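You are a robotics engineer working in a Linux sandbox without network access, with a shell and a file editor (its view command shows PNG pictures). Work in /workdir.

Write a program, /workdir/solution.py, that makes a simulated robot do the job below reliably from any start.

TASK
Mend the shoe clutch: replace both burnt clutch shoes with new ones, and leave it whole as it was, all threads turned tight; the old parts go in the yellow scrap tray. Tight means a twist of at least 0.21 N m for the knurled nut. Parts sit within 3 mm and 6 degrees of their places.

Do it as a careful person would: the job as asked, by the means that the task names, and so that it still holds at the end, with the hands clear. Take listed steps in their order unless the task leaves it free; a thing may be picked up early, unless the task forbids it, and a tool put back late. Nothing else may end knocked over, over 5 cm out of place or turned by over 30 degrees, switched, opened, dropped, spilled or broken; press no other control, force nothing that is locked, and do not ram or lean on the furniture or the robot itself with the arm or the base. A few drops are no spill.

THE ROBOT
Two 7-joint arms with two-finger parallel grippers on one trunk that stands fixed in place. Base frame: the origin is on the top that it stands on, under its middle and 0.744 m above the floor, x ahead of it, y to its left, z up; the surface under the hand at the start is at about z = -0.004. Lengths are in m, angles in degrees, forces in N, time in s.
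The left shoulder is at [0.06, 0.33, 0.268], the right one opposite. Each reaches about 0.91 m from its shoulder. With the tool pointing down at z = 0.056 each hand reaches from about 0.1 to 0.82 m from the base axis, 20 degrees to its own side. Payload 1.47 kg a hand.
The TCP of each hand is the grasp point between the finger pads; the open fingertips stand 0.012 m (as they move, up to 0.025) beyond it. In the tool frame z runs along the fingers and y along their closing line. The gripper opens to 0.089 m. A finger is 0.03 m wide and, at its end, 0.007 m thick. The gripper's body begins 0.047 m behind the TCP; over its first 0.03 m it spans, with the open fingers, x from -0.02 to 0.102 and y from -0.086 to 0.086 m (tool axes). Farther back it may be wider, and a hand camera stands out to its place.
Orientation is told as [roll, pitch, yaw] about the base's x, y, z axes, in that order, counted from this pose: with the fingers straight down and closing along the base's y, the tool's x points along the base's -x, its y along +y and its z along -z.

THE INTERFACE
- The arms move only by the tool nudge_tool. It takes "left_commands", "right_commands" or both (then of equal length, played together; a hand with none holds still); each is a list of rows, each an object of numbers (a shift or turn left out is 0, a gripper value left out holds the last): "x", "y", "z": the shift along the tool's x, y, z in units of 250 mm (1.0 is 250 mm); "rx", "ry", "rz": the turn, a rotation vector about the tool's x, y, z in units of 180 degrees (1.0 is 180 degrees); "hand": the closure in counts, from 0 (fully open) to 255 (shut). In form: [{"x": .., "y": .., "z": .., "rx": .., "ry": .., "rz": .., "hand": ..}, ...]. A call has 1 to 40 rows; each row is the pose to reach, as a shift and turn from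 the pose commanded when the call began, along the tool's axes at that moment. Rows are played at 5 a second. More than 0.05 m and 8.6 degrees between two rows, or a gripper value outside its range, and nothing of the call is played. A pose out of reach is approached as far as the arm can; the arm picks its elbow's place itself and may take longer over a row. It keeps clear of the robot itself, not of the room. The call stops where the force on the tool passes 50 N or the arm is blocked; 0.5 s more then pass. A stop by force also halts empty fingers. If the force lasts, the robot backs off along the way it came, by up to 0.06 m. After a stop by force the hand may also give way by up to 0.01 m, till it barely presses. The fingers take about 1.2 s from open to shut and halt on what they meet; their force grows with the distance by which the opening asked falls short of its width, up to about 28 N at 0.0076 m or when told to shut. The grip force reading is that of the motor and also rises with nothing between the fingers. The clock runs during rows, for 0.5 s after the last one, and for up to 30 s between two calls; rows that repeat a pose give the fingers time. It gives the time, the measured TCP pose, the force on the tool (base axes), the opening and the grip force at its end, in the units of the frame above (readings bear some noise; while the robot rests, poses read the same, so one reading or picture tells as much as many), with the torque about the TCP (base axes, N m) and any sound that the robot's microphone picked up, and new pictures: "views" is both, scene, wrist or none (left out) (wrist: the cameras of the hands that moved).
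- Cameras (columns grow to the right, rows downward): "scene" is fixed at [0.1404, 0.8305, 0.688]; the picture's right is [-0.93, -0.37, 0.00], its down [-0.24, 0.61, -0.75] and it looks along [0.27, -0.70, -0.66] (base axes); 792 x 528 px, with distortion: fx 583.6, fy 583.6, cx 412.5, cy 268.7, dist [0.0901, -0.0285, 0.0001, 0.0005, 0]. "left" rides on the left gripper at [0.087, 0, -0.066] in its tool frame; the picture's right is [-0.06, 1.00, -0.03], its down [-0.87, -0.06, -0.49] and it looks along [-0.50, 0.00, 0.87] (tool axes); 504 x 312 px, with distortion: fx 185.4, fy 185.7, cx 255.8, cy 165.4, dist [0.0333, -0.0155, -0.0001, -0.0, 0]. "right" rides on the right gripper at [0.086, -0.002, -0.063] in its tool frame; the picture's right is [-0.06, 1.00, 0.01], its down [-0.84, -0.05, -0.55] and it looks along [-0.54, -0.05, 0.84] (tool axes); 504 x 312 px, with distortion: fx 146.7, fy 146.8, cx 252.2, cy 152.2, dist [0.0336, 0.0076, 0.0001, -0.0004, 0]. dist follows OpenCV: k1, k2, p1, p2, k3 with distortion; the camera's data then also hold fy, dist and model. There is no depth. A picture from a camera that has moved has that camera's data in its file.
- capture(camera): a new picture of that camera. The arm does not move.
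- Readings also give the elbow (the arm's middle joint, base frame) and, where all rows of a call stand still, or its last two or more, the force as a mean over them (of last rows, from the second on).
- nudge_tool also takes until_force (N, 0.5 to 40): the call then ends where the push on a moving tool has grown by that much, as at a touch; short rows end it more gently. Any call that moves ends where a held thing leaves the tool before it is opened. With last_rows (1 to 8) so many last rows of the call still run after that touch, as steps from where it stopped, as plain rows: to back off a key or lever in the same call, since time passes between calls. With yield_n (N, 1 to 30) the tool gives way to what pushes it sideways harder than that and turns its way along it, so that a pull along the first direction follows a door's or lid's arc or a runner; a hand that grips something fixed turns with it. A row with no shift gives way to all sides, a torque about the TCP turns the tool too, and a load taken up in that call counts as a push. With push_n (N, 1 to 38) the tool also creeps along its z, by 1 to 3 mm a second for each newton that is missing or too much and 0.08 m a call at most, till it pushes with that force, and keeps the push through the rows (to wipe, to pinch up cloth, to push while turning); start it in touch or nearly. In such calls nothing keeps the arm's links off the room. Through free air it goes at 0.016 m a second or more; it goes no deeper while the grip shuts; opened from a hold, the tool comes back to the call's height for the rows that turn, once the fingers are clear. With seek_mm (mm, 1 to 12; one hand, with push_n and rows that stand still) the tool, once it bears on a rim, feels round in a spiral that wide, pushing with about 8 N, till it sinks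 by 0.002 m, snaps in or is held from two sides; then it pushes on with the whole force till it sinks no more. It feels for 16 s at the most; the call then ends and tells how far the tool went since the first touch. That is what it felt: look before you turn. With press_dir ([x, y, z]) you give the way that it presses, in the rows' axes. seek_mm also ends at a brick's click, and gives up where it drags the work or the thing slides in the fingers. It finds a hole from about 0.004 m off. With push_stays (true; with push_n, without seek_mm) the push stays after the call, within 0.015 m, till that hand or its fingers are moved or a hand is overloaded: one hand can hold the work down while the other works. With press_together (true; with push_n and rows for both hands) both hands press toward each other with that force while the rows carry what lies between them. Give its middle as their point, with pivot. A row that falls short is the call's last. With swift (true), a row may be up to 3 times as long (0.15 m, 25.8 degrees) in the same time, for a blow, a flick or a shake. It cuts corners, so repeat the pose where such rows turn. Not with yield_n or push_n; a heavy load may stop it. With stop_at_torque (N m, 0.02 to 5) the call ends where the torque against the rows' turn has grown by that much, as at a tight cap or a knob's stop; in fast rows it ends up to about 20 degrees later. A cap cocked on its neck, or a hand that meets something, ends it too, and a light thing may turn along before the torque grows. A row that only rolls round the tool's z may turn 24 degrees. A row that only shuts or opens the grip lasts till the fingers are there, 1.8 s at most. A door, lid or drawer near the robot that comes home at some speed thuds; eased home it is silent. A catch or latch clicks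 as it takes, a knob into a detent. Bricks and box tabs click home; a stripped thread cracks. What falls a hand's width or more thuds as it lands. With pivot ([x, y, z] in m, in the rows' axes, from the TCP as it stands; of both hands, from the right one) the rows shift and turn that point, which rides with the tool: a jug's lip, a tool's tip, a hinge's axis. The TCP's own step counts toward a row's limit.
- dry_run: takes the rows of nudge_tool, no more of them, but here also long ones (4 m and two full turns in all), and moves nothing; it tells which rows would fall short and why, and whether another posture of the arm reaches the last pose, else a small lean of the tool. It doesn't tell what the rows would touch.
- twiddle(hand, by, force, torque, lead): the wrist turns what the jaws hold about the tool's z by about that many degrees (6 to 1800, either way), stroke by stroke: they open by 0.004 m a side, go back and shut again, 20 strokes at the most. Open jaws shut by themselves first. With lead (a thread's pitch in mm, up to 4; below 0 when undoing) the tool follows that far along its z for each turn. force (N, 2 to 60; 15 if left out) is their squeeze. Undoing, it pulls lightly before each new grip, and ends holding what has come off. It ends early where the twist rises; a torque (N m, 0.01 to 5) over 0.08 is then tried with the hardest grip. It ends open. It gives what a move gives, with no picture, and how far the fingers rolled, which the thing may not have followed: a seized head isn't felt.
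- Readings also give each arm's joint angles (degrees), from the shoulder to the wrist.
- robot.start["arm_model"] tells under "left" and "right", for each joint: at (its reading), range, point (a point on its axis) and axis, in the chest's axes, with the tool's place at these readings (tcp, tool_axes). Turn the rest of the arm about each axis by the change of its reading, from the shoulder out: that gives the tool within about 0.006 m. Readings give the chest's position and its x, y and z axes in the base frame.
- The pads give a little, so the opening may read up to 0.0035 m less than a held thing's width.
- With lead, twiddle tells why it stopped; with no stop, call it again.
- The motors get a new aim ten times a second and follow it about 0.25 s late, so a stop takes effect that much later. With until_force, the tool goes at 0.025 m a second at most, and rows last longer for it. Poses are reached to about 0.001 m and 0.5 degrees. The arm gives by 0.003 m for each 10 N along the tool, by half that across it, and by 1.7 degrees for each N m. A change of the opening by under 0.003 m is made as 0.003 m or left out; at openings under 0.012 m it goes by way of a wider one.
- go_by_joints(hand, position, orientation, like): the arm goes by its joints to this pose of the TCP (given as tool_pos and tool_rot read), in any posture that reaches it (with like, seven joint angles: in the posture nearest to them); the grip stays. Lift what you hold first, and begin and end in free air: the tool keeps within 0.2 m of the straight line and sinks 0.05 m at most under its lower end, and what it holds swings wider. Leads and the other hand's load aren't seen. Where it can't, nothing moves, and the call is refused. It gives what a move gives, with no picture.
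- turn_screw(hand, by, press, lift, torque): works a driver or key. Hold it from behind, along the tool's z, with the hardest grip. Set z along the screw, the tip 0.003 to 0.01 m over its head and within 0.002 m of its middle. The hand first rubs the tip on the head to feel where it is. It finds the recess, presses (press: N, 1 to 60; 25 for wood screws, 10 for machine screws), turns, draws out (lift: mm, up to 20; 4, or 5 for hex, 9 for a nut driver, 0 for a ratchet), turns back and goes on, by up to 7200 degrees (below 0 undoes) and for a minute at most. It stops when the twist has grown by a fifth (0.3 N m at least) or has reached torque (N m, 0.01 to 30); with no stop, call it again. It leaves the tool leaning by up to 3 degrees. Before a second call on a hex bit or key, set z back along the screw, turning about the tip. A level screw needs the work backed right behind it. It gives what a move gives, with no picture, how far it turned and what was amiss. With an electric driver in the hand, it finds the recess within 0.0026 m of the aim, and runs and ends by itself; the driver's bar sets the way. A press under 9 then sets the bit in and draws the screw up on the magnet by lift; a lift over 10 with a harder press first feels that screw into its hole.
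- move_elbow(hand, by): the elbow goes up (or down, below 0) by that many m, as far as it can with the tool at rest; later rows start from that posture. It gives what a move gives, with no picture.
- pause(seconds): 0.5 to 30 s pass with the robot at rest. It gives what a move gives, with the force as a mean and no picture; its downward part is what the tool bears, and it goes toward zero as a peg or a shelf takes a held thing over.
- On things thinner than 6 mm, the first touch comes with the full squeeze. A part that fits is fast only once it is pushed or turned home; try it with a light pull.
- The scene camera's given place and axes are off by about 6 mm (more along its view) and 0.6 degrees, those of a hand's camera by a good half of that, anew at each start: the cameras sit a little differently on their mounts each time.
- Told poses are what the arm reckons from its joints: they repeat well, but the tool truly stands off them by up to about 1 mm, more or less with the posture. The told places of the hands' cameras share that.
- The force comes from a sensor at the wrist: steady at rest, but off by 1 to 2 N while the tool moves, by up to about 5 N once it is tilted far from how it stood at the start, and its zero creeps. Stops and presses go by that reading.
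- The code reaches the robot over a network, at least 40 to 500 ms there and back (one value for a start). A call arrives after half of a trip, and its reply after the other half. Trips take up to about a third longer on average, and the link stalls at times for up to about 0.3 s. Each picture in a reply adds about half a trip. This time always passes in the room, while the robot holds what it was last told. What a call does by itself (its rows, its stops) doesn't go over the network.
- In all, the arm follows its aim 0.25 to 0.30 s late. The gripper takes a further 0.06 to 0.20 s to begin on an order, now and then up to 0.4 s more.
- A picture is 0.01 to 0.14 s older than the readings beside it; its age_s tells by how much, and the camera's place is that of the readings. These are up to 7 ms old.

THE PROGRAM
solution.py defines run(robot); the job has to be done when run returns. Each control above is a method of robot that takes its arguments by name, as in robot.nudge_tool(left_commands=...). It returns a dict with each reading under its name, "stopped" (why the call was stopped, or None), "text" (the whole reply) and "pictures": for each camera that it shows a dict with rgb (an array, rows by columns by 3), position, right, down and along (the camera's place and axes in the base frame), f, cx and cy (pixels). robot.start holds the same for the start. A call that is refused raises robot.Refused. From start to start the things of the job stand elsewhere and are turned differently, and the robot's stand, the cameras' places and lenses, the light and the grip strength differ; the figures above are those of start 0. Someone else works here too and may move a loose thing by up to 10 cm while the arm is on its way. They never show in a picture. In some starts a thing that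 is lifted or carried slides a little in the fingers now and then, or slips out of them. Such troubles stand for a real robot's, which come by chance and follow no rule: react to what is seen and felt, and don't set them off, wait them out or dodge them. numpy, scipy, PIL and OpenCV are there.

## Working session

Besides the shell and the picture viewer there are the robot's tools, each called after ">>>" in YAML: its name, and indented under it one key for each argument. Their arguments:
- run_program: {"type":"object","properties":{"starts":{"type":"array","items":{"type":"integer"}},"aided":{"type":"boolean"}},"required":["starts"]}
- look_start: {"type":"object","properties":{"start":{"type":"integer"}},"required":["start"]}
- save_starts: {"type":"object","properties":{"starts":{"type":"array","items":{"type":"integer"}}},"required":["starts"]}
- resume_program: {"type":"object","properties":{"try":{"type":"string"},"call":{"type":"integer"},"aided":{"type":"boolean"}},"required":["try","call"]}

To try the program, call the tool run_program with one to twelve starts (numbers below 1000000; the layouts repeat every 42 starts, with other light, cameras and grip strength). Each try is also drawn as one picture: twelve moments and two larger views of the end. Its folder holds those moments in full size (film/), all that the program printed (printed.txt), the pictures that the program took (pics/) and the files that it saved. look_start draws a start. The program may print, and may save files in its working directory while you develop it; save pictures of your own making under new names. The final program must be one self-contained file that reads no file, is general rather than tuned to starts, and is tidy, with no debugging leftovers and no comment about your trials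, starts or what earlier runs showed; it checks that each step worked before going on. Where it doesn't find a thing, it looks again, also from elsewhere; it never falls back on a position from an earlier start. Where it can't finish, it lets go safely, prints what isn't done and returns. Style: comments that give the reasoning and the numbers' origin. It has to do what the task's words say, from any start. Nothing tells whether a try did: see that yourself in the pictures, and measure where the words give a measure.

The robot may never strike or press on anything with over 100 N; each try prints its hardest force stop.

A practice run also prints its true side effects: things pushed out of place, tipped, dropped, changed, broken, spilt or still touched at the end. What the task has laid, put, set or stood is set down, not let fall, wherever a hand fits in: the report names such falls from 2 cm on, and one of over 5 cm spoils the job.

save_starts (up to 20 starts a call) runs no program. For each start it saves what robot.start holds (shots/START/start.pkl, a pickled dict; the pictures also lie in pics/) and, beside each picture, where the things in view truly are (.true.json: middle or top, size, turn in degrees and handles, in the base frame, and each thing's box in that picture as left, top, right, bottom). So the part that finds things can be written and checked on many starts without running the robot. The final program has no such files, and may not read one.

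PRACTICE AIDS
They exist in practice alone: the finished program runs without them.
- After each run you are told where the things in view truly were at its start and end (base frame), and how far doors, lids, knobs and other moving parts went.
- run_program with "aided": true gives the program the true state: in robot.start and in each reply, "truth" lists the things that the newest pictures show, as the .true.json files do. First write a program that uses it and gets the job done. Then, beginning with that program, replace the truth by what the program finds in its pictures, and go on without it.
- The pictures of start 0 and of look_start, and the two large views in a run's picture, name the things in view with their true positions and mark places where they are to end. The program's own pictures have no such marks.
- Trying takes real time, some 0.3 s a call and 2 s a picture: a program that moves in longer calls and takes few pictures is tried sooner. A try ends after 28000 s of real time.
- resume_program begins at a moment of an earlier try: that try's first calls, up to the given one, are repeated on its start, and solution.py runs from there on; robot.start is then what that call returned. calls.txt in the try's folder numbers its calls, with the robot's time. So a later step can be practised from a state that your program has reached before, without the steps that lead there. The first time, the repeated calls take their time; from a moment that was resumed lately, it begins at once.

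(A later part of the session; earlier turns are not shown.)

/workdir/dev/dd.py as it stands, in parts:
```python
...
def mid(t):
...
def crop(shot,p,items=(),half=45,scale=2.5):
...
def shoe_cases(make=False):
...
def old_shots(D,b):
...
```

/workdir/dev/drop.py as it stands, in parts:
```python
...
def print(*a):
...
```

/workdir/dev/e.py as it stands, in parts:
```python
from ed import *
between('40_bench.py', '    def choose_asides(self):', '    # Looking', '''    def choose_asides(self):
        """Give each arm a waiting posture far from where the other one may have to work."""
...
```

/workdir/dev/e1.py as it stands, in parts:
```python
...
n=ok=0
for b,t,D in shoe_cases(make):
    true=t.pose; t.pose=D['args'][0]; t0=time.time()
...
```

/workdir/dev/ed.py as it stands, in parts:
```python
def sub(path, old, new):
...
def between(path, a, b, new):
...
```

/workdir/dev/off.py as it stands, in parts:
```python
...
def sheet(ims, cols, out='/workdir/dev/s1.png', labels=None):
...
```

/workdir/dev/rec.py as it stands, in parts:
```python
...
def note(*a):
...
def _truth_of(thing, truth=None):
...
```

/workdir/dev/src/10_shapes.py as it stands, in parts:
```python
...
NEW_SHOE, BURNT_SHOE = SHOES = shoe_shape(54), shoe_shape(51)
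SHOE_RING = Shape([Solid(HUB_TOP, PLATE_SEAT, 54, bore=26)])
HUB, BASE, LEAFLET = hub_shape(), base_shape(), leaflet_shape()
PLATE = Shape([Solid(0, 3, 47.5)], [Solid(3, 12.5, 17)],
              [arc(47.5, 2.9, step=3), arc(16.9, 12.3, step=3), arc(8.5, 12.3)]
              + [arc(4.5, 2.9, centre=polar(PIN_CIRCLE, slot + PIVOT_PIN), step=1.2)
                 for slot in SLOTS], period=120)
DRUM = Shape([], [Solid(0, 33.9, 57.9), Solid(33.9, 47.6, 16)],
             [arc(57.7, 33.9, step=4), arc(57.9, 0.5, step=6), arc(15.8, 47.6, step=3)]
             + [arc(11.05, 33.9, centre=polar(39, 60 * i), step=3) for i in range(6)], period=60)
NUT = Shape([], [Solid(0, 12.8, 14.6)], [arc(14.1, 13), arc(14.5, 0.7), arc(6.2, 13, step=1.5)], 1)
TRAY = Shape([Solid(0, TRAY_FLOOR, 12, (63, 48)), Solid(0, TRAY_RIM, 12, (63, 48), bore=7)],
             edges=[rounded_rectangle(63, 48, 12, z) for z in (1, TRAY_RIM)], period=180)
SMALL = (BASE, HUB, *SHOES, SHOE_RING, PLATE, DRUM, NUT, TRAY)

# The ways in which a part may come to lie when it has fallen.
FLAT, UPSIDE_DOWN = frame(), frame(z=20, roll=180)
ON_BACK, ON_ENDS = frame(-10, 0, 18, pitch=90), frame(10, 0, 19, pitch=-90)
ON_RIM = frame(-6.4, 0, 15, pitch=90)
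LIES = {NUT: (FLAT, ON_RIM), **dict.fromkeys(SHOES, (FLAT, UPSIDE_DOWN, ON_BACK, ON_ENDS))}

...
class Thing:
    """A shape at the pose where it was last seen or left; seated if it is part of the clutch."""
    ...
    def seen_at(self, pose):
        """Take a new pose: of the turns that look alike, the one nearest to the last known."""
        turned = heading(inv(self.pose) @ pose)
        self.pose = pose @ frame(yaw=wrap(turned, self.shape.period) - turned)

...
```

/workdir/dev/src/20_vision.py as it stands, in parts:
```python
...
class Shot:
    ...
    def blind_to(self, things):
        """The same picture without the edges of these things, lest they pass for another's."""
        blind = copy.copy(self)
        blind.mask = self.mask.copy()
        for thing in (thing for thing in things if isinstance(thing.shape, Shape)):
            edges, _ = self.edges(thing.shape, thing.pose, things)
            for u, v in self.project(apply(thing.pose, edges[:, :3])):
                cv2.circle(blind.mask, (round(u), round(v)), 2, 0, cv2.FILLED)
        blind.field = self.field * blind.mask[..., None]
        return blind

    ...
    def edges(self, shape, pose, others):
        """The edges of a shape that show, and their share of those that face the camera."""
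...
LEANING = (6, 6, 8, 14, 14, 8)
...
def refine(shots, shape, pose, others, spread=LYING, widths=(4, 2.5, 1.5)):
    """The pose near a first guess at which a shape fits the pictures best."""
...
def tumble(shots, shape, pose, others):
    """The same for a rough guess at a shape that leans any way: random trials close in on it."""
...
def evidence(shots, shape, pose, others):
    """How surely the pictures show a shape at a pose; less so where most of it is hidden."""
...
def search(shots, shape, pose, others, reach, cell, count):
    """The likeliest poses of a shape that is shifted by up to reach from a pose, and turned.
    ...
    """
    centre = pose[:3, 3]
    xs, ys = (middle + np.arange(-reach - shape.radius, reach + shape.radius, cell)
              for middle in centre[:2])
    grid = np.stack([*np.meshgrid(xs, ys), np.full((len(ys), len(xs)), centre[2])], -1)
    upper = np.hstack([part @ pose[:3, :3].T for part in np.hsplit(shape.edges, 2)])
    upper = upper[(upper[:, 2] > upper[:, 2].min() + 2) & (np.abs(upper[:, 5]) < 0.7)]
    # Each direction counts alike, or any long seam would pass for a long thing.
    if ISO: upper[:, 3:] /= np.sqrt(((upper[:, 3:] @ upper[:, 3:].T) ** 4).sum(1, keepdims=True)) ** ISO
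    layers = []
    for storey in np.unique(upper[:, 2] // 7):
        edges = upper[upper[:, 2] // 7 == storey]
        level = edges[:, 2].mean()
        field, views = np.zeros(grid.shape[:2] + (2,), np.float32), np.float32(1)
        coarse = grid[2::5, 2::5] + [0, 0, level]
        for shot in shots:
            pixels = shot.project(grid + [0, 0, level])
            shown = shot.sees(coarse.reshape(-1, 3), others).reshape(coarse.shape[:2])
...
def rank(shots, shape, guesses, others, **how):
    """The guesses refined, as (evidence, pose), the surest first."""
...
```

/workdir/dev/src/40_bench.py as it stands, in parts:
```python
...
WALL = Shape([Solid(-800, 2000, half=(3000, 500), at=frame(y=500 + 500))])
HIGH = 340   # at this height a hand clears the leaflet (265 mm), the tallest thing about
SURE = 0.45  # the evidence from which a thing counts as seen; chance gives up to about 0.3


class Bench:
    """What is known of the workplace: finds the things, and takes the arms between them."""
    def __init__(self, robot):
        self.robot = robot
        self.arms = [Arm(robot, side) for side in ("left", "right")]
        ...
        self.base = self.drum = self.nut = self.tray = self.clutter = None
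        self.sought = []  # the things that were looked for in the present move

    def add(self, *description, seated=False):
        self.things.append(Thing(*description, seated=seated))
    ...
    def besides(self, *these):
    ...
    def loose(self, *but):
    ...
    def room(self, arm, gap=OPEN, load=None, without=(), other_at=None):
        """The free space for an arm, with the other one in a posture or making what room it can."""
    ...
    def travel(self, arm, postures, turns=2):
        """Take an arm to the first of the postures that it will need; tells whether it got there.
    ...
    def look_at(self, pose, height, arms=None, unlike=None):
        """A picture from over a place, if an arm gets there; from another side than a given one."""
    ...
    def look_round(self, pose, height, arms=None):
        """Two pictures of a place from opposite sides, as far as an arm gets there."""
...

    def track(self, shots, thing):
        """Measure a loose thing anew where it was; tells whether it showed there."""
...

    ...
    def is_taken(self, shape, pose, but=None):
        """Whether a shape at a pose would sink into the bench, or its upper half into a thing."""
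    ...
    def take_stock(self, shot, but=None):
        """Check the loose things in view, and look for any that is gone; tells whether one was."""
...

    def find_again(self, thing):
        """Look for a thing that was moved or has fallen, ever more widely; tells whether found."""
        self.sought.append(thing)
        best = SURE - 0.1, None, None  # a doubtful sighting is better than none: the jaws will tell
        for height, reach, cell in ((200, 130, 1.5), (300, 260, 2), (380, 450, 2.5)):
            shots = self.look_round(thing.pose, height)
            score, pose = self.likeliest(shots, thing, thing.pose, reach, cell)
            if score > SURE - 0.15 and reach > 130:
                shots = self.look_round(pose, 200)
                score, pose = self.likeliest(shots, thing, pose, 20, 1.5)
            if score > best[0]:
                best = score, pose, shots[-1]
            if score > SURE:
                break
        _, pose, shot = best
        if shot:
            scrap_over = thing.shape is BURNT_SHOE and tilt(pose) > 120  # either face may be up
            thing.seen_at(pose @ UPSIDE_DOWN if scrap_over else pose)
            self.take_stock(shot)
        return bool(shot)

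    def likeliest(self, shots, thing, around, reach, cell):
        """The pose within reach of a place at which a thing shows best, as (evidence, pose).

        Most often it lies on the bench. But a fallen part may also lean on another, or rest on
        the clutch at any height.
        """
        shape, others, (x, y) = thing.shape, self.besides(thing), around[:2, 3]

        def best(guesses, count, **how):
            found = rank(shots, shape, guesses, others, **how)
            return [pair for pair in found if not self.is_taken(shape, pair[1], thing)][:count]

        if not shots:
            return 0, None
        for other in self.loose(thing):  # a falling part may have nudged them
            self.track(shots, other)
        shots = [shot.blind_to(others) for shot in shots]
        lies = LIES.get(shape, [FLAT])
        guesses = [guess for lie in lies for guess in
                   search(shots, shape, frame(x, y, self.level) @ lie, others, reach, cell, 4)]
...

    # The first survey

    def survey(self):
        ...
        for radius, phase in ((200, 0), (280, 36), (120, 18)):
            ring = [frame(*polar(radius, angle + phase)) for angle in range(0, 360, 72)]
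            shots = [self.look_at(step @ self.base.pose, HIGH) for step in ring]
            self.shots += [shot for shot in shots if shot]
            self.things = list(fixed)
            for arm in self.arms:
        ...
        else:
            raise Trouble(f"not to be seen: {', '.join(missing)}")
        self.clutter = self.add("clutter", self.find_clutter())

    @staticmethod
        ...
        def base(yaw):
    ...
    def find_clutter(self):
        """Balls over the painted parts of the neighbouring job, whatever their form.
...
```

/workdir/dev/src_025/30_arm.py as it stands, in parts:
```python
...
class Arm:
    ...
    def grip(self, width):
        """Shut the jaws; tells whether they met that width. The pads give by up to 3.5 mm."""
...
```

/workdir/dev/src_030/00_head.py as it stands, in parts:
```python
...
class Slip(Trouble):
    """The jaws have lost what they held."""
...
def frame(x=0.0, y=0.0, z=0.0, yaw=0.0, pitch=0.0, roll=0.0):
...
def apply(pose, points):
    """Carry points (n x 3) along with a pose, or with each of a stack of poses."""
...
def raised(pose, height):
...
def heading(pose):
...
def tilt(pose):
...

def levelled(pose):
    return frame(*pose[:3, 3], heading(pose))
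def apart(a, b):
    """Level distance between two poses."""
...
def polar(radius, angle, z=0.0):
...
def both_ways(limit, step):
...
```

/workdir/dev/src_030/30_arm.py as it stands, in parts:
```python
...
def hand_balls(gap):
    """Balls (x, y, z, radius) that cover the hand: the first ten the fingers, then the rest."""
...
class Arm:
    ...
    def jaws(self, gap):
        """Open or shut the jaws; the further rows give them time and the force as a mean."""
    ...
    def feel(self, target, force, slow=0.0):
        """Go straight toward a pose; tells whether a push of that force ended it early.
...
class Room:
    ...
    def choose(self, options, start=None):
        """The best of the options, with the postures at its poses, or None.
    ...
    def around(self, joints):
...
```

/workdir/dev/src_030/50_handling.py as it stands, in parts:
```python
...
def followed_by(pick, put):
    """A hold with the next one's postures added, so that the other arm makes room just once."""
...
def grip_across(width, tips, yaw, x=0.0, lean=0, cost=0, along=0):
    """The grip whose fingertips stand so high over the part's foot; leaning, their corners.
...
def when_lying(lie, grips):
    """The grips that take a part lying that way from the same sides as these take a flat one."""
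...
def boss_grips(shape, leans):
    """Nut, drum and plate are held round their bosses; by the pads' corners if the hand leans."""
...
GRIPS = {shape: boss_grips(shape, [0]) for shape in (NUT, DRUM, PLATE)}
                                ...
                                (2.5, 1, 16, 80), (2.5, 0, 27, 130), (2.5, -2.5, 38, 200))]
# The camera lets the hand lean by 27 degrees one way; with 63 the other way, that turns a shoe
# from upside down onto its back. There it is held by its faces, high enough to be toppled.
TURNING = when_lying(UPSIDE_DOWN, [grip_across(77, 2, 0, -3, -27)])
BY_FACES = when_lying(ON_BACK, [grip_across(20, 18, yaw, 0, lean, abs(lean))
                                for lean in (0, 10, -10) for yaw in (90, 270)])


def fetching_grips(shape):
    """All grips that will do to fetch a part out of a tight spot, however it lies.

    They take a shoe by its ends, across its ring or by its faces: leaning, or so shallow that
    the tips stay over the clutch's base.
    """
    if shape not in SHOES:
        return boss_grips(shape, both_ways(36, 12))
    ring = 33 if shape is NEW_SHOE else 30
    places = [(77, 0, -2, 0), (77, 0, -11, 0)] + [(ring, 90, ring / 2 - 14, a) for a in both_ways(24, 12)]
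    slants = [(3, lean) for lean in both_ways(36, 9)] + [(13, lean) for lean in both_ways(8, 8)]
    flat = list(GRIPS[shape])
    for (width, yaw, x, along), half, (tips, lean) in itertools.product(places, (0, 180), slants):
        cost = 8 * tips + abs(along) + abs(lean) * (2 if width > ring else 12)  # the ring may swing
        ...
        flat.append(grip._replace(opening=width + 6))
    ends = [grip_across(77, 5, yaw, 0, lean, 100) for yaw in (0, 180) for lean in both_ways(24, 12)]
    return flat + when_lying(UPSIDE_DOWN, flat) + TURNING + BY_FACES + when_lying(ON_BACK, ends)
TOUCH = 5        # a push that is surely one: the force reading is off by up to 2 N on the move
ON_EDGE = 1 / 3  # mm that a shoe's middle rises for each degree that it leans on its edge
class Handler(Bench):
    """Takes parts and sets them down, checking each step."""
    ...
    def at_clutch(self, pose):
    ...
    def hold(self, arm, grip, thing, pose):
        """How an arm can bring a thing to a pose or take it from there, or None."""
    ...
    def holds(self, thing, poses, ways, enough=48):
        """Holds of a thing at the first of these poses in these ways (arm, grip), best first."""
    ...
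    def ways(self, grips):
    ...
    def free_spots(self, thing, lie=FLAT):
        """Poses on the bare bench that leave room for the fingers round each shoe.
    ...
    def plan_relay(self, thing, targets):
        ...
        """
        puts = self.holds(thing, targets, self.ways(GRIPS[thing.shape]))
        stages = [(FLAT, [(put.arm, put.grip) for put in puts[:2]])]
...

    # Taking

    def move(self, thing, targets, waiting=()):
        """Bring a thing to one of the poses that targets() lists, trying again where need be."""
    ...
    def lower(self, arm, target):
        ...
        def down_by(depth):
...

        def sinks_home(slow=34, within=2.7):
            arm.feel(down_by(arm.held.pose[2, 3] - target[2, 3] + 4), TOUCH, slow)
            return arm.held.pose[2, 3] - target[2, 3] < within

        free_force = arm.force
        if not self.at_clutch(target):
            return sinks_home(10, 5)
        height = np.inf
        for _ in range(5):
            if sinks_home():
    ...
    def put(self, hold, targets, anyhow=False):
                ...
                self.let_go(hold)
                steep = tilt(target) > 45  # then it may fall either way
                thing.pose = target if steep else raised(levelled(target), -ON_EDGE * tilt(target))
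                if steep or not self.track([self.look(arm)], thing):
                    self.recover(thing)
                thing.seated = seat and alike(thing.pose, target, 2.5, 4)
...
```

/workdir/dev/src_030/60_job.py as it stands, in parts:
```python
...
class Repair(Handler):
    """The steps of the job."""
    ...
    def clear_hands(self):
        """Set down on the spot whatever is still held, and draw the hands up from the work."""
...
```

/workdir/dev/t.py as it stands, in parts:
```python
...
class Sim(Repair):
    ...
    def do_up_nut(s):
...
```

```bash
cd /workdir/dev && python3 - <<'EOF'
from ed import *
sub('20_vision.py', '''    if ISO: upper[:, 3:] /= np.sqrt(((upper[:, 3:] @ upper[:, 3:].T) ** 4).sum(1, keepdims=True)) ** ISO
''', '''    upper[:, 3:] /= np.sqrt(((upper[:, 3:] @ upper[:, 3:].T) ** 4).sum(1, keepdims=True))
''')
sub('20_vision.py', '''        """The same picture without the edges of these things, lest they pass for another's."""''',
 '''        """The same picture without the parts among these things, lest one pass for another."""''')
sub('20_vision.py', "for thing in (thing for thing in things if isinstance(thing.shape, Shape)):", "for thing in (thing for thing in things if thing.shape in PARTS):")
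sub('10_shapes.py', "SMALL = (BASE, HUB, *SHOES, SHOE_RING, PLATE, DRUM, NUT, TRAY)\n", "PARTS = (HUB, *SHOES, PLATE, DRUM, NUT, TRAY)  # these may show in new places as the job goes on\nSMALL = (*PARTS, BASE, SHOE_RING)\n")
sub('10_shapes.py', "        turned = heading(inv(self.pose) @ pose)\n", "        turned = heading(inv(self.pose) @ pose) if tilt(pose) < 45 else 0\n")
sub('40_bench.py', '''        self.sought = []  # the things that were looked for in the present move
''', '''        self.sought = []          # the things that were looked for in the present move
        self.evidence_then = None  # tells what the survey's pictures showed besides the parts
''')
sub('40_bench.py', '''    def track(self, shots, thing):''', '''    def look_about(self, radius, phase):
        """Pictures from a ring of places high over the bench."""
        ring = [frame(*polar(radius, angle + phase)) for angle in range(0, 360, 72)]
        return list(filter(None, [self.look_at(step @ self.base.pose, HIGH) for step in ring]))

    def track(self, shots, thing):''')
sub('40_bench.py', '''            ring = [frame(*polar(radius, angle + phase)) for angle in range(0, 360, 72)]
            shots = [self.look_at(step @ self.base.pose, HIGH) for step in ring]
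            self.shots += [shot for shot in shots if shot]
''', '''            self.shots += self.look_about(radius, phase)
''')
sub('40_bench.py', '''        self.clutter = self.add("clutter", self.find_clutter())
''', '''        self.evidence_then = functools.partial(
            evidence, [shot.blind_to(self.things) for shot in self.shots],
            others=[copy.copy(thing) for thing in self.things])
        self.clutter = self.add("clutter", self.find_clutter())
''')
between('40_bench.py', '    def find_again(self', '    # The first survey', '''    def find_again(self, thing):
        """Look for a thing that was moved or has fallen, ever more widely; tells whether found."""
        self.sought.append(thing)
        best = DOUBTFUL, None, None  # a doubtful sighting is better than none: the jaws will tell
        for look, middle, reach, cell in (
                (lambda: self.look_round(thing.pose, 200), thing.pose, 150, 1.5),
                (lambda: self.look_round(thing.pose, 300), thing.pose, 300, 2),
                (lambda: self.look_about(280, 36), self.base.pose, 650, 2.5)):
            shots = look()
            score, pose = self.likeliest(shots, thing, middle, reach, cell)
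            if score > DOUBTFUL - 0.1 and (score < CLEAR or apart(pose, thing.pose) > 100):
                shots = self.look_round(pose, 170)
                score, pose = self.likeliest(shots, thing, pose, 30, 1.5)
            if score > best[0]:
                best = score, pose, shots[-1]
            if score > SURE:
                break
        _, pose, shot = best
        if shot:
            scrap_over = thing.shape is BURNT_SHOE and tilt(pose) > 120  # either face may be up
            thing.seen_at(pose @ UPSIDE_DOWN if scrap_over else pose)
            self.take_stock(shot)
        return bool(shot)

    def likeliest(self, shots, thing, around, reach, cell):
        """The pose within reach of a place at which a thing shows best, as (evidence, pose).

        Most often it lies on the bench. But a fallen part may also lean on another, or rest on
        the clutch at any height. Edges that were there at the survey are none of its own.
        """
        shape, others, (x, y) = thing.shape, self.besides(thing), around[:2, 3]

        def best(guesses, count, **how):
            found = [(score - max(self.evidence_then(shape, pose), 0), pose)
                     for score, pose in rank(shots, shape, guesses, others, **how)
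                     if not self.is_taken(shape, pose, thing)]
            return sorted(found, key=lambda pair: -pair[0])[:count]

        if not shots:
            return 0, None
        for other in self.loose(thing):  # a falling part may have nudged them
            self.track(shots, other)
        shots = [shot.blind_to(others) for shot in shots]
        lies = LIES.get(shape, [FLAT])
        guesses = [guess for lie in lies for guess in search(
            shots, shape, frame(x, y, self.level) @ lie, others, reach, cell, 2 + reach // 50)]
        lying = best(guesses, 1)
        areas = [(frame(x, y, self.level + z), reach) for z in (8, 18)]
        if apart(around, self.base.pose) < reach + 60:
            areas += [(raised(self.base.pose, z), 60) for z in range(30, 101, 10)]
        guesses += [guess for (middle, wide), lie in itertools.product(areas, lies[:2])
                    for guess in search(shots, shape, middle @ lie, others, wide, cell, 3)]
        guesses = [pose for _, pose in best(guesses, 8, spread=LEANING)]
        if shape in SHOES:  # its faces differ only by the holes
            guesses += [guess @ UPSIDE_DOWN for guess in guesses[:2]]
        leaning = best(guesses + [tumble(shots, shape, guess, others) for guess in guesses], 1,
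                       spread=LEANING, widths=(2.5, 1.5))
        leaning = [(score - 0.06, pose) for score, pose in leaning]  # more unknowns always fit better
        return max([(0, None), *lying, *leaning], key=lambda pair: pair[0])

''')
sub('40_bench.py', '''HIGH = 340   # at this height a hand clears the leaflet (265 mm), the tallest thing about
SURE = 0.45  # the evidence from which a thing counts as seen; chance gives up to about 0.3
''', '''HIGH = 340  # at this height a hand clears the leaflet (265 mm), the tallest thing about
# Grades of evidence: chance gives up to the first, a thing in plain view more than the last.
DOUBTFUL, SURE, CLEAR = 0.3, 0.45, 0.65
''')

between('50_handling.py', '# The camera lets the hand lean', 'def fetching_grips', '''# The camera lets the hand lean by 27 degrees one way; with 63 the other way, that turns a shoe
# from upside down onto its back.
TURNING = when_lying(UPSIDE_DOWN, [grip_across(77, 2, 0, -3, -27)])


def side_grips(shape, lie):
    """A part on its side is held across its length, or by its faces high enough to topple it."""
    length, thickness = (30, 13) if shape is NUT else (77, 20)
    places = [(length, 4, 0), (thickness, thickness - 2, 90)]
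    return when_lying(lie, [grip_across(width, tips, yaw + half, 0, lean, abs(lean) + 8 * tips)
                            for lean in (0, 12, -12, 24, -24, 36, -36)
                            for width, tips, yaw in places for half in (0, 180)])


def topplings(shape):
    """Stood on an edge of its foot, a shoe or the nut topples onto it from 62 degrees down."""
    return [frame(x, pitch=50 * np.sign(x)) @ frame(-x) for x in np.percentile(shape.edges[:, 0], [0, 100])]


''')
sub('50_handling.py', '''    if shape not in SHOES:
        return boss_grips(shape, both_ways(36, 12))
''', '''    sides = [grip for lie in LIES.get(shape, []) if on_side(lie) for grip in side_grips(shape, lie)]
    if shape not in SHOES:
        return boss_grips(shape, both_ways(36, 12)) + sides
''')
between('50_handling.py', '    ends = [grip_across(77, 5', '\n\nTOUCH', '''    return flat + when_lying(UPSIDE_DOWN, flat) + TURNING + sides
''')
sub('00_head.py', '''def levelled(pose):''', '''def on_side(pose):
    return 45 < tilt(pose) < 135


def levelled(pose):''')
between('50_handling.py', '        puts = self.holds(thing, targets, self.ways(GRIPS[thing.shape]))', '    # Taking', '''        shape = thing.shape
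        puts = self.holds(thing, targets, self.ways(GRIPS[shape]))
        stages = [(FLAT, [(put.arm, put.grip) for put in puts[:2]])]
        if tilt(thing.pose) > 45:
            stages[:0] = [(lie, self.ways(when_lying(lie, GRIPS[shape][:1]))) for lie in topplings(shape)]
            stages += [(lie, self.ways(side_grips(shape, lie)[:1] if on_side(lie) else TURNING))
                       for lie in LIES.get(shape, [])[:0:-1]]

        def spots(lie, onward):
            return [hold.pose for hold in self.holds(thing, self.free_spots(thing, lie), onward, 500)]

        def stays_over_bench(grip, lie):
            balls = hand_balls(grip.opening)
            return (apply(lie @ grip.tool, balls[:, :3])[:, 2] > balls[:, 3]).all()

        grips = GRIPS[shape] if thing.seated else fetching_grips(shape)
        picks = self.holds(thing, [thing.pose], self.ways(grips), None)
        for lie, onward in stages:
            usable = [pick for pick in picks if stays_over_bench(pick.grip, lie)]
            handy = usable and spots(lie, onward)
            for pick in usable:
                for put in self.holds(thing, handy, [(pick.arm, pick.grip)]):
                    return followed_by(pick, put), functools.partial(spots, lie, onward)
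        return None, None

''')
sub('10_shapes.py', "(FLAT, UPSIDE_DOWN, ON_BACK, ON_ENDS)", "(FLAT, UPSIDE_DOWN, ON_ENDS, ON_BACK)")
sub('50_handling.py', '''        def sinks_home(slow=34, within=2.7):
            arm.feel(down_by(arm.held.pose[2, 3] - target[2, 3] + 4), TOUCH, slow)
            return arm.held.pose[2, 3] - target[2, 3] < within

        free_force = arm.force
        if not self.at_clutch(target):
            return sinks_home(10, 5)
        height = np.inf
''', '''        def sinks_home():
            arm.feel(down_by(arm.held.pose[2, 3] - target[2, 3] + 4), TOUCH, slow=34)
            return arm.held.pose[2, 3] - target[2, 3] < 2.7

        if not self.at_clutch(target):
            arm.feel(raised(target, -4) @ inv(arm.in_hand), TOUCH, slow=10)
            return arm.held.pose[2, 3] - target[2, 3] < 5
        free_force, height = arm.force, np.inf
''')
sub('50_handling.py', '''                steep = tilt(target) > 45  # then it may fall either way
                thing.pose = target if steep else raised(levelled(target), -ON_EDGE * tilt(target))
                if steep or not self.track([self.look(arm)], thing):
''', '''                lean = tilt(target)  # from a small one it settles on the spot; else it topples or stays
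                thing.pose = target if lean > 20 else raised(levelled(target), -ON_EDGE * lean)
                if 20 < lean < 70 or not self.track([self.look(arm)], thing):
''')
EOF
sed -i 's/^for b,t,D in shoe_cases(make):/k=0\nfor b,t,D in shoe_cases():\n    k+=1\n    if k%2!=int(sys.argv[1]): continue\n    old,mov=old_shots(D,b); b.evidence_then=functools.partial(evidence,[s.blind_to(mov+[b.tray]) for s in old],others=mov+[x for x in b.things if x.name in("base","leaflet","tray")])/; s/b.likeliest(D\[.shots.\],t,\*D\[.args.\])/b.likeliest(D["shots"],t,D["args"][0],150,1.5)/' e1.py
export OMP_NUM_THREADS=1; (timeout 570 python3 e1.py 0 > o0.txt &  timeout 570 python3 e1.py 1 > o1.txt; wait); cat o0.txt o1.txt | sort -k8,8n | cut -d' ' -f1,2,7-10,15-
```

```text
15 19
15 19
27s1.06 new tilt 0 xz -0.0 evtrue 0.86 | score 0.87 d 0 a 0  25s
27s14.03 bur tilt 0 xz -0.0 evtrue 0.72 | score 0.67 d 0 a 0  23s
27s14.04 bur tilt 0 xz 0.0 evtrue 0.83 | score 0.81 d 0 a 0  21s
27s3.03 bur tilt 0 xz -0.0 evtrue 0.85 | score 0.82 d 1 a 0  21s
27s31.01 bur tilt 0 xz -0.0 evtrue 0.67 | score 0.56 d 2 a 0  22s
27s32.03 new tilt 0 xz -0.0 evtrue 0.83 | score 0.83 d 0 a 0  25s
27s35.00 bur tilt 0 xz -0.0 evtrue 0.79 | score 0.75 d 0 a 0  23s
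27s35.02 bur tilt 0 xz -0.0 evtrue 0.77 | score 0.74 d 1 a 1  22s
27s35.05 bur tilt 0 xz 0.0 evtrue 0.62 | score 0.58 d 1 a 1  22s
27s35.06 bur tilt 0 xz 0.0 evtrue 0.61 | score 0.58 d 1 a 0  21s
27s3.01 bur tilt 20 xz 0.2 evtrue 0.45 | score 0.47 d 11 a 20 BAD 21s
27s3.11 new tilt 88 xz -1.0 evtrue 0.81 | score 0.58 d 2 a 9  23s
27s1.02 bur tilt 89 xz -1.0 evtrue 0.58 | score 0.44 d 1 a 1  24s
27s27.02 bur tilt 89 xz -1.0 evtrue 0.62 | score 0.52 d 0 a 1  22s
27s3.12 new tilt 89 xz -1.0 evtrue 0.65 | score 0.55 d 255 a 177 BAD 22s
27s7.03 new tilt 89 xz 0.9 evtrue 0.72 | score 0.61 d 2 a 168 BAD 24s
27s1.00 bur tilt 90 xz -1.0 evtrue 0.62 | score 0.42 d 2 a 9  25s
27s1.02 bur tilt 90 xz -1.0 evtrue 0.54 | score 0.35 d 1 a 1  24s
27s24.05 bur tilt 90 xz 1.0 evtrue 0.58 | score 0.59 d 0 a 180 BAD 13s
27s27.00 bur tilt 90 xz 1.0 evtrue 0.57 | score 0.46 d 0 a 179 BAD 22s
27s27.01 bur tilt 90 xz 1.0 evtrue 0.57 | score 0.46 d 1 a 0  22s
27s1.03 bur tilt 91 xz 1.0 evtrue 0.37 | score 0.28 d 9 a 178 BAD 23s
27s27.01 bur tilt 91 xz -1.0 evtrue 0.71 | score 0.60 d 0 a 0  23s
27s27.03 new tilt 91 xz -1.0 evtrue 0.92 | score 0.89 d 2 a 8  23s
27s31.02 bur tilt 91 xz -1.0 evtrue 0.67 | score 0.65 d 1 a 2  24s
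27s1.04 bur tilt 92 xz -1.0 evtrue 0.41 | score 0.53 d 274 a 168 BAD 25s
27s25.00 bur tilt 93 xz -1.0 evtrue 0.47 | score 0.43 d 3 a 13 BAD 22s
27s32.02 new tilt 161 xz 0.1 evtrue 0.71 | score 0.64 d 0 a 1  24s
27s7.01 bur tilt 171 xz -0.1 evtrue 0.65 | score 0.59 d 1 a 9  23s
27s24.03 bur tilt 175 xz -0.0 evtrue 0.67 | score 0.67 d 1 a 6  21s
27s7.02 bur tilt 175 xz -0.1 evtrue 0.63 | score 0.55 d 2 a 5  23s
27s24.00 bur tilt 176 xz -0.0 evtrue 0.46 | score 0.57 d 1 a 9  22s
27s31.03 bur tilt 176 xz -0.0 evtrue 0.70 | score 0.67 d 2 a 4  14s
27s14.05 new tilt 177 xz -0.1 evtrue 0.82 | score 0.83 d 0 a 3  22s
27s31.04 bur tilt 178 xz 0.0 evtrue 0.85 | score 0.86 d 1 a 2  13s
27s32.01 bur tilt 178 xz -0.0 evtrue 0.84 | score 0.83 d 2 a 2  22s
27s1.07 new tilt 179 xz -0.0 evtrue 0.92 | score 0.91 d 0 a 1  25s
27s7.02 bur tilt 180 xz -0.0 evtrue 0.75 | score 0.64 d 1 a 0  23s
```

```bash
cd /workdir/dev && cat > e8.py <<'EOF'
from dd import *
ims=[];lab=[]
for b,t,D in shoe_cases():
    if D['id'] in sys.argv[1:]:
        old,mov=old_shots(D,b); b.evidence_then=functools.partial(evidence,[s.blind_to(mov+[b.tray]) for s in old],others=mov+[x for x in b.things if x.name in("base","leaflet","tray")])
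        sc,p=b.likeliest(D['shots'],t,D['args'][0],150,1.5); print(D['id'],sc,b.evidence_then(t.shape,p),p[:3,3],tilt(p))
        m=mid(Thing('',t.shape,p))
        for s in D['shots']+D['more'][:1]:
            ims+= [crop(s,m,half=50,scale=2.4), crop(s,m,[(t.shape,p,(0,0,255),b.besides(t))],half=50,scale=2.4)]; lab+=[D['id'],'']
sheet(ims,6,labels=lab)
EOF
python3 e8.py 27s3.01 27s3.12 27s1.04
```

```text
27s1.04 0.6314112593259888 0.004610933746093773 [288.79 262.29 124.41] 154.1496049322946
27s3.01 0.4715771209352636 -0.018071600985164308 [302.38 143.88  -9.48] 0.00010460730729149647
27s3.12 0.5618633797989638 0.013467620729286846 [159.89 113.33 129.95] 152.1340041949062
```

View /workdir/dev/s1.png

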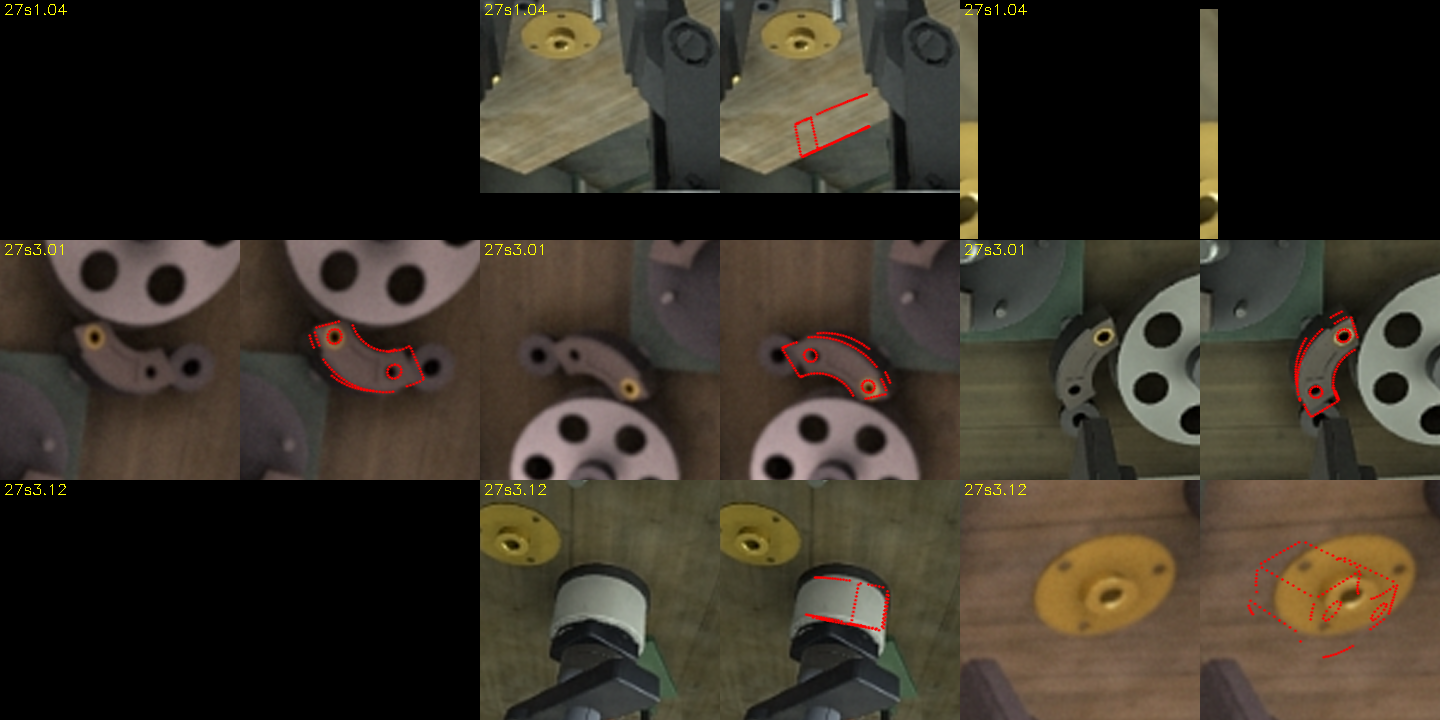

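```bash
cd /workdir/dev && python3 - <<'EOF'
from ed import *
between('40_bench.py', '        def best(guesses, count, **how):', '        if not shots:', '''        def novelty(pose):
            now = sorted(evidence([shot], shape, pose, others) for shot in shots)
            return np.mean(now[-2:]) - max(self.evidence_then(shape, pose), 0)

        def best(guesses, count, **how):
            poses = [refine(shots, shape, guess, others, **how) for guess in guesses]
            found = [(novelty(pose), pose) for pose in poses if not self.is_taken(shape, pose, thing)]
            return sorted(found, key=lambda pair: -pair[0])[:count]

''')
sub('40_bench.py', '''        the clutch at any height. Edges that were there at the survey are none of its own.
''', '''        the clutch at any height. It has to show in two pictures, by edges that are new there.
''')
EOF
cp drop.py drop_old.py; cat > drop.py <<'EOF'
# ---- practice only: drop parts on purpose, to try the recovery ----
import pickle as _pk
_SH = {v: k for k, v in list(globals().items()) if isinstance(v, Shape)}
class _Drops: rng = None; due = None; count = 0; shots = []
_bring = Handler.bring
def _dropping(s, hold, targets):
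    arm, thing, rng = hold.arm, hold.arm.held, _Drops.rng
    if _Drops.due is thing:
        _Drops.due = None; lean = thing.shape in LIES
        for _ in range(40):
            r = rng.uniform(*RADII[lean]); z = rng.uniform(40, 100) if r > 115 else 125
            p = s.base.pose @ frame(*polar(r, rng.uniform(0, 360), z), rng.uniform(0, 360), lean * rng.choice([-1, 1]) * rng.uniform(*PITCHES), lean * rng.uniform(-10, 10))
            c = s.room(arm, 88, (thing.shape, arm.in_hand)).choose([(0, [p @ inv(arm.in_hand)])], arm.joints)
            if c and c.cost < 150 and s.travel(arm, c.postures):
                arm.held = None; arm.jaws(hold.grip.opening); note('DROPPED', thing.name, r, z, tilt(p))
                raise Slip('x')
    return _bring(s, hold, targets)
Handler.bring = _dropping
_likeliest = Bench.likeliest
def _lk(s, shots, thing, *a):
    _Drops.shots.append((shots, a)); r = _likeliest(s, shots, thing, *a)
    note('likeliest', thing.name, a[1], float(r[0]), *((r[1][:3, 3], 'tilt %.0f' % tilt(r[1])) if r[1] is not None else ())); return r
Bench.likeliest = _lk
_find = Bench.find_again
def _fa(s, thing):
    _Drops.shots = mine = []; t0 = _time.process_time()
    known = [(t.name, _SH.get(t.shape), t.pose, t.seated, t is thing) for t in s.things if t.shape in _SH]
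    ok = _find(s, thing); cpu = _time.process_time() - t0; truth = list(REC.truth)
    def slim(x): return dict(x.data), x.arm.camera_error, [(p.name, p.pose, (p.shape.centres, p.shape.radii) if isinstance(p.shape, Balls) else None) for p in x.robot_parts], x.arm.gap
    _pk.dump(dict(known=known, level=s.level, rounds=[([slim(x) for x in sh], a) for sh, a in mine], extra=[], truth=truth, found=thing.pose, ok=ok), open('drop_%02d.pkl' % _Drops.count, 'wb'))
    note('FOUND', _Drops.count, thing.name, ok, len(mine), 'z %.0f tilt %.0f xz %.1f cpu %.0f' % (thing.pose[2, 3] - s.level, tilt(thing.pose), thing.pose[2, 0], cpu), *_truth_of(thing, truth)); _Drops.count += 1
    return ok
Bench.find_again = _fa
_print = print
def print(*a):
    if 'Note: x' not in str(a[0]): _print(*a)
def _trial(s, thing):
    if getattr(thing, 'lost', 0): return
    _Drops.due = thing; t = REC.now; note('TRIAL', thing.name)
    try:
        s.move(thing, lambda: s.free_spots(thing)); note('DONE', thing.name, '%.0f s' % (REC.now - t), *_truth_of(thing))
    except Trouble as e:
        note('FAILED', e, *_truth_of(thing)); thing.lost = 1; s.clear_hands(); s.failed, s.sought = [], []
def _steps(s):
    _Drops.rng = np.random.default_rng(int(1e4 * abs(s.robot.start['left_tool_pos'][0] * 7 + s.robot.start['right_tool_pos'][1])) + SALT)
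    def trials():
        for _ in range(ROUNDS):
            for thing in (s.nut, *s.spares): _trial(s, thing)
    return [('a', s.prepare), ('b', s.undo_nut), ('c', trials), ('d', lambda: getattr(s.nut, 'lost', 0) or s.do_up_nut())]
Repair.steps = _steps
SALT, ROUNDS, PITCHES, RADII = 1, 2, (45, 72), ((0, 150), (110, 190))
EOF
cat > dr.sh <<'EOF'
#!/bin/bash
# usage: dev/dr.sh RUN... : the drop trials' story
for r in "$@"; do for d in /workdir/runs/$r; do echo "== $(basename $d)"; grep -E "DROPPED|FOUND|DONE|FAILED|reached False|NOT brought|left the tool|Traceback|Error|lower .* False" $d/notes.txt | sed 's/  */ /g; s/\[ /[/g; s/ \]/]/g; s/ t=[0-9.]*//; s/true-est //; s/nudge_tool stopped.*left the tool.*/SLIP/' | cut -c1-120; done; done
EOF
chmod +x dr.sh; cd /workdir; dev/build.sh dev/drop.py dev/rec.py; cd dev; OMP_NUM_THREADS=1 timeout 300 python3 t.py 8 22
```

```text
2217 lines
8 nR83N-175 >p dR57>p sR90>p bL174>T bL102>T nR214>C nR329>p nR52>C sR44>C dR4>C nR54>C nR52N175  | 55 calls 3112 deg 15s high []
22 nR83N-175 >p dR55>p sR88>p bL149>T bL104>T nL113>p nL44>C nL54>C sR51>C dR6>C nR55>C nR47N175  | 65 calls 4099 deg 13s high []
```

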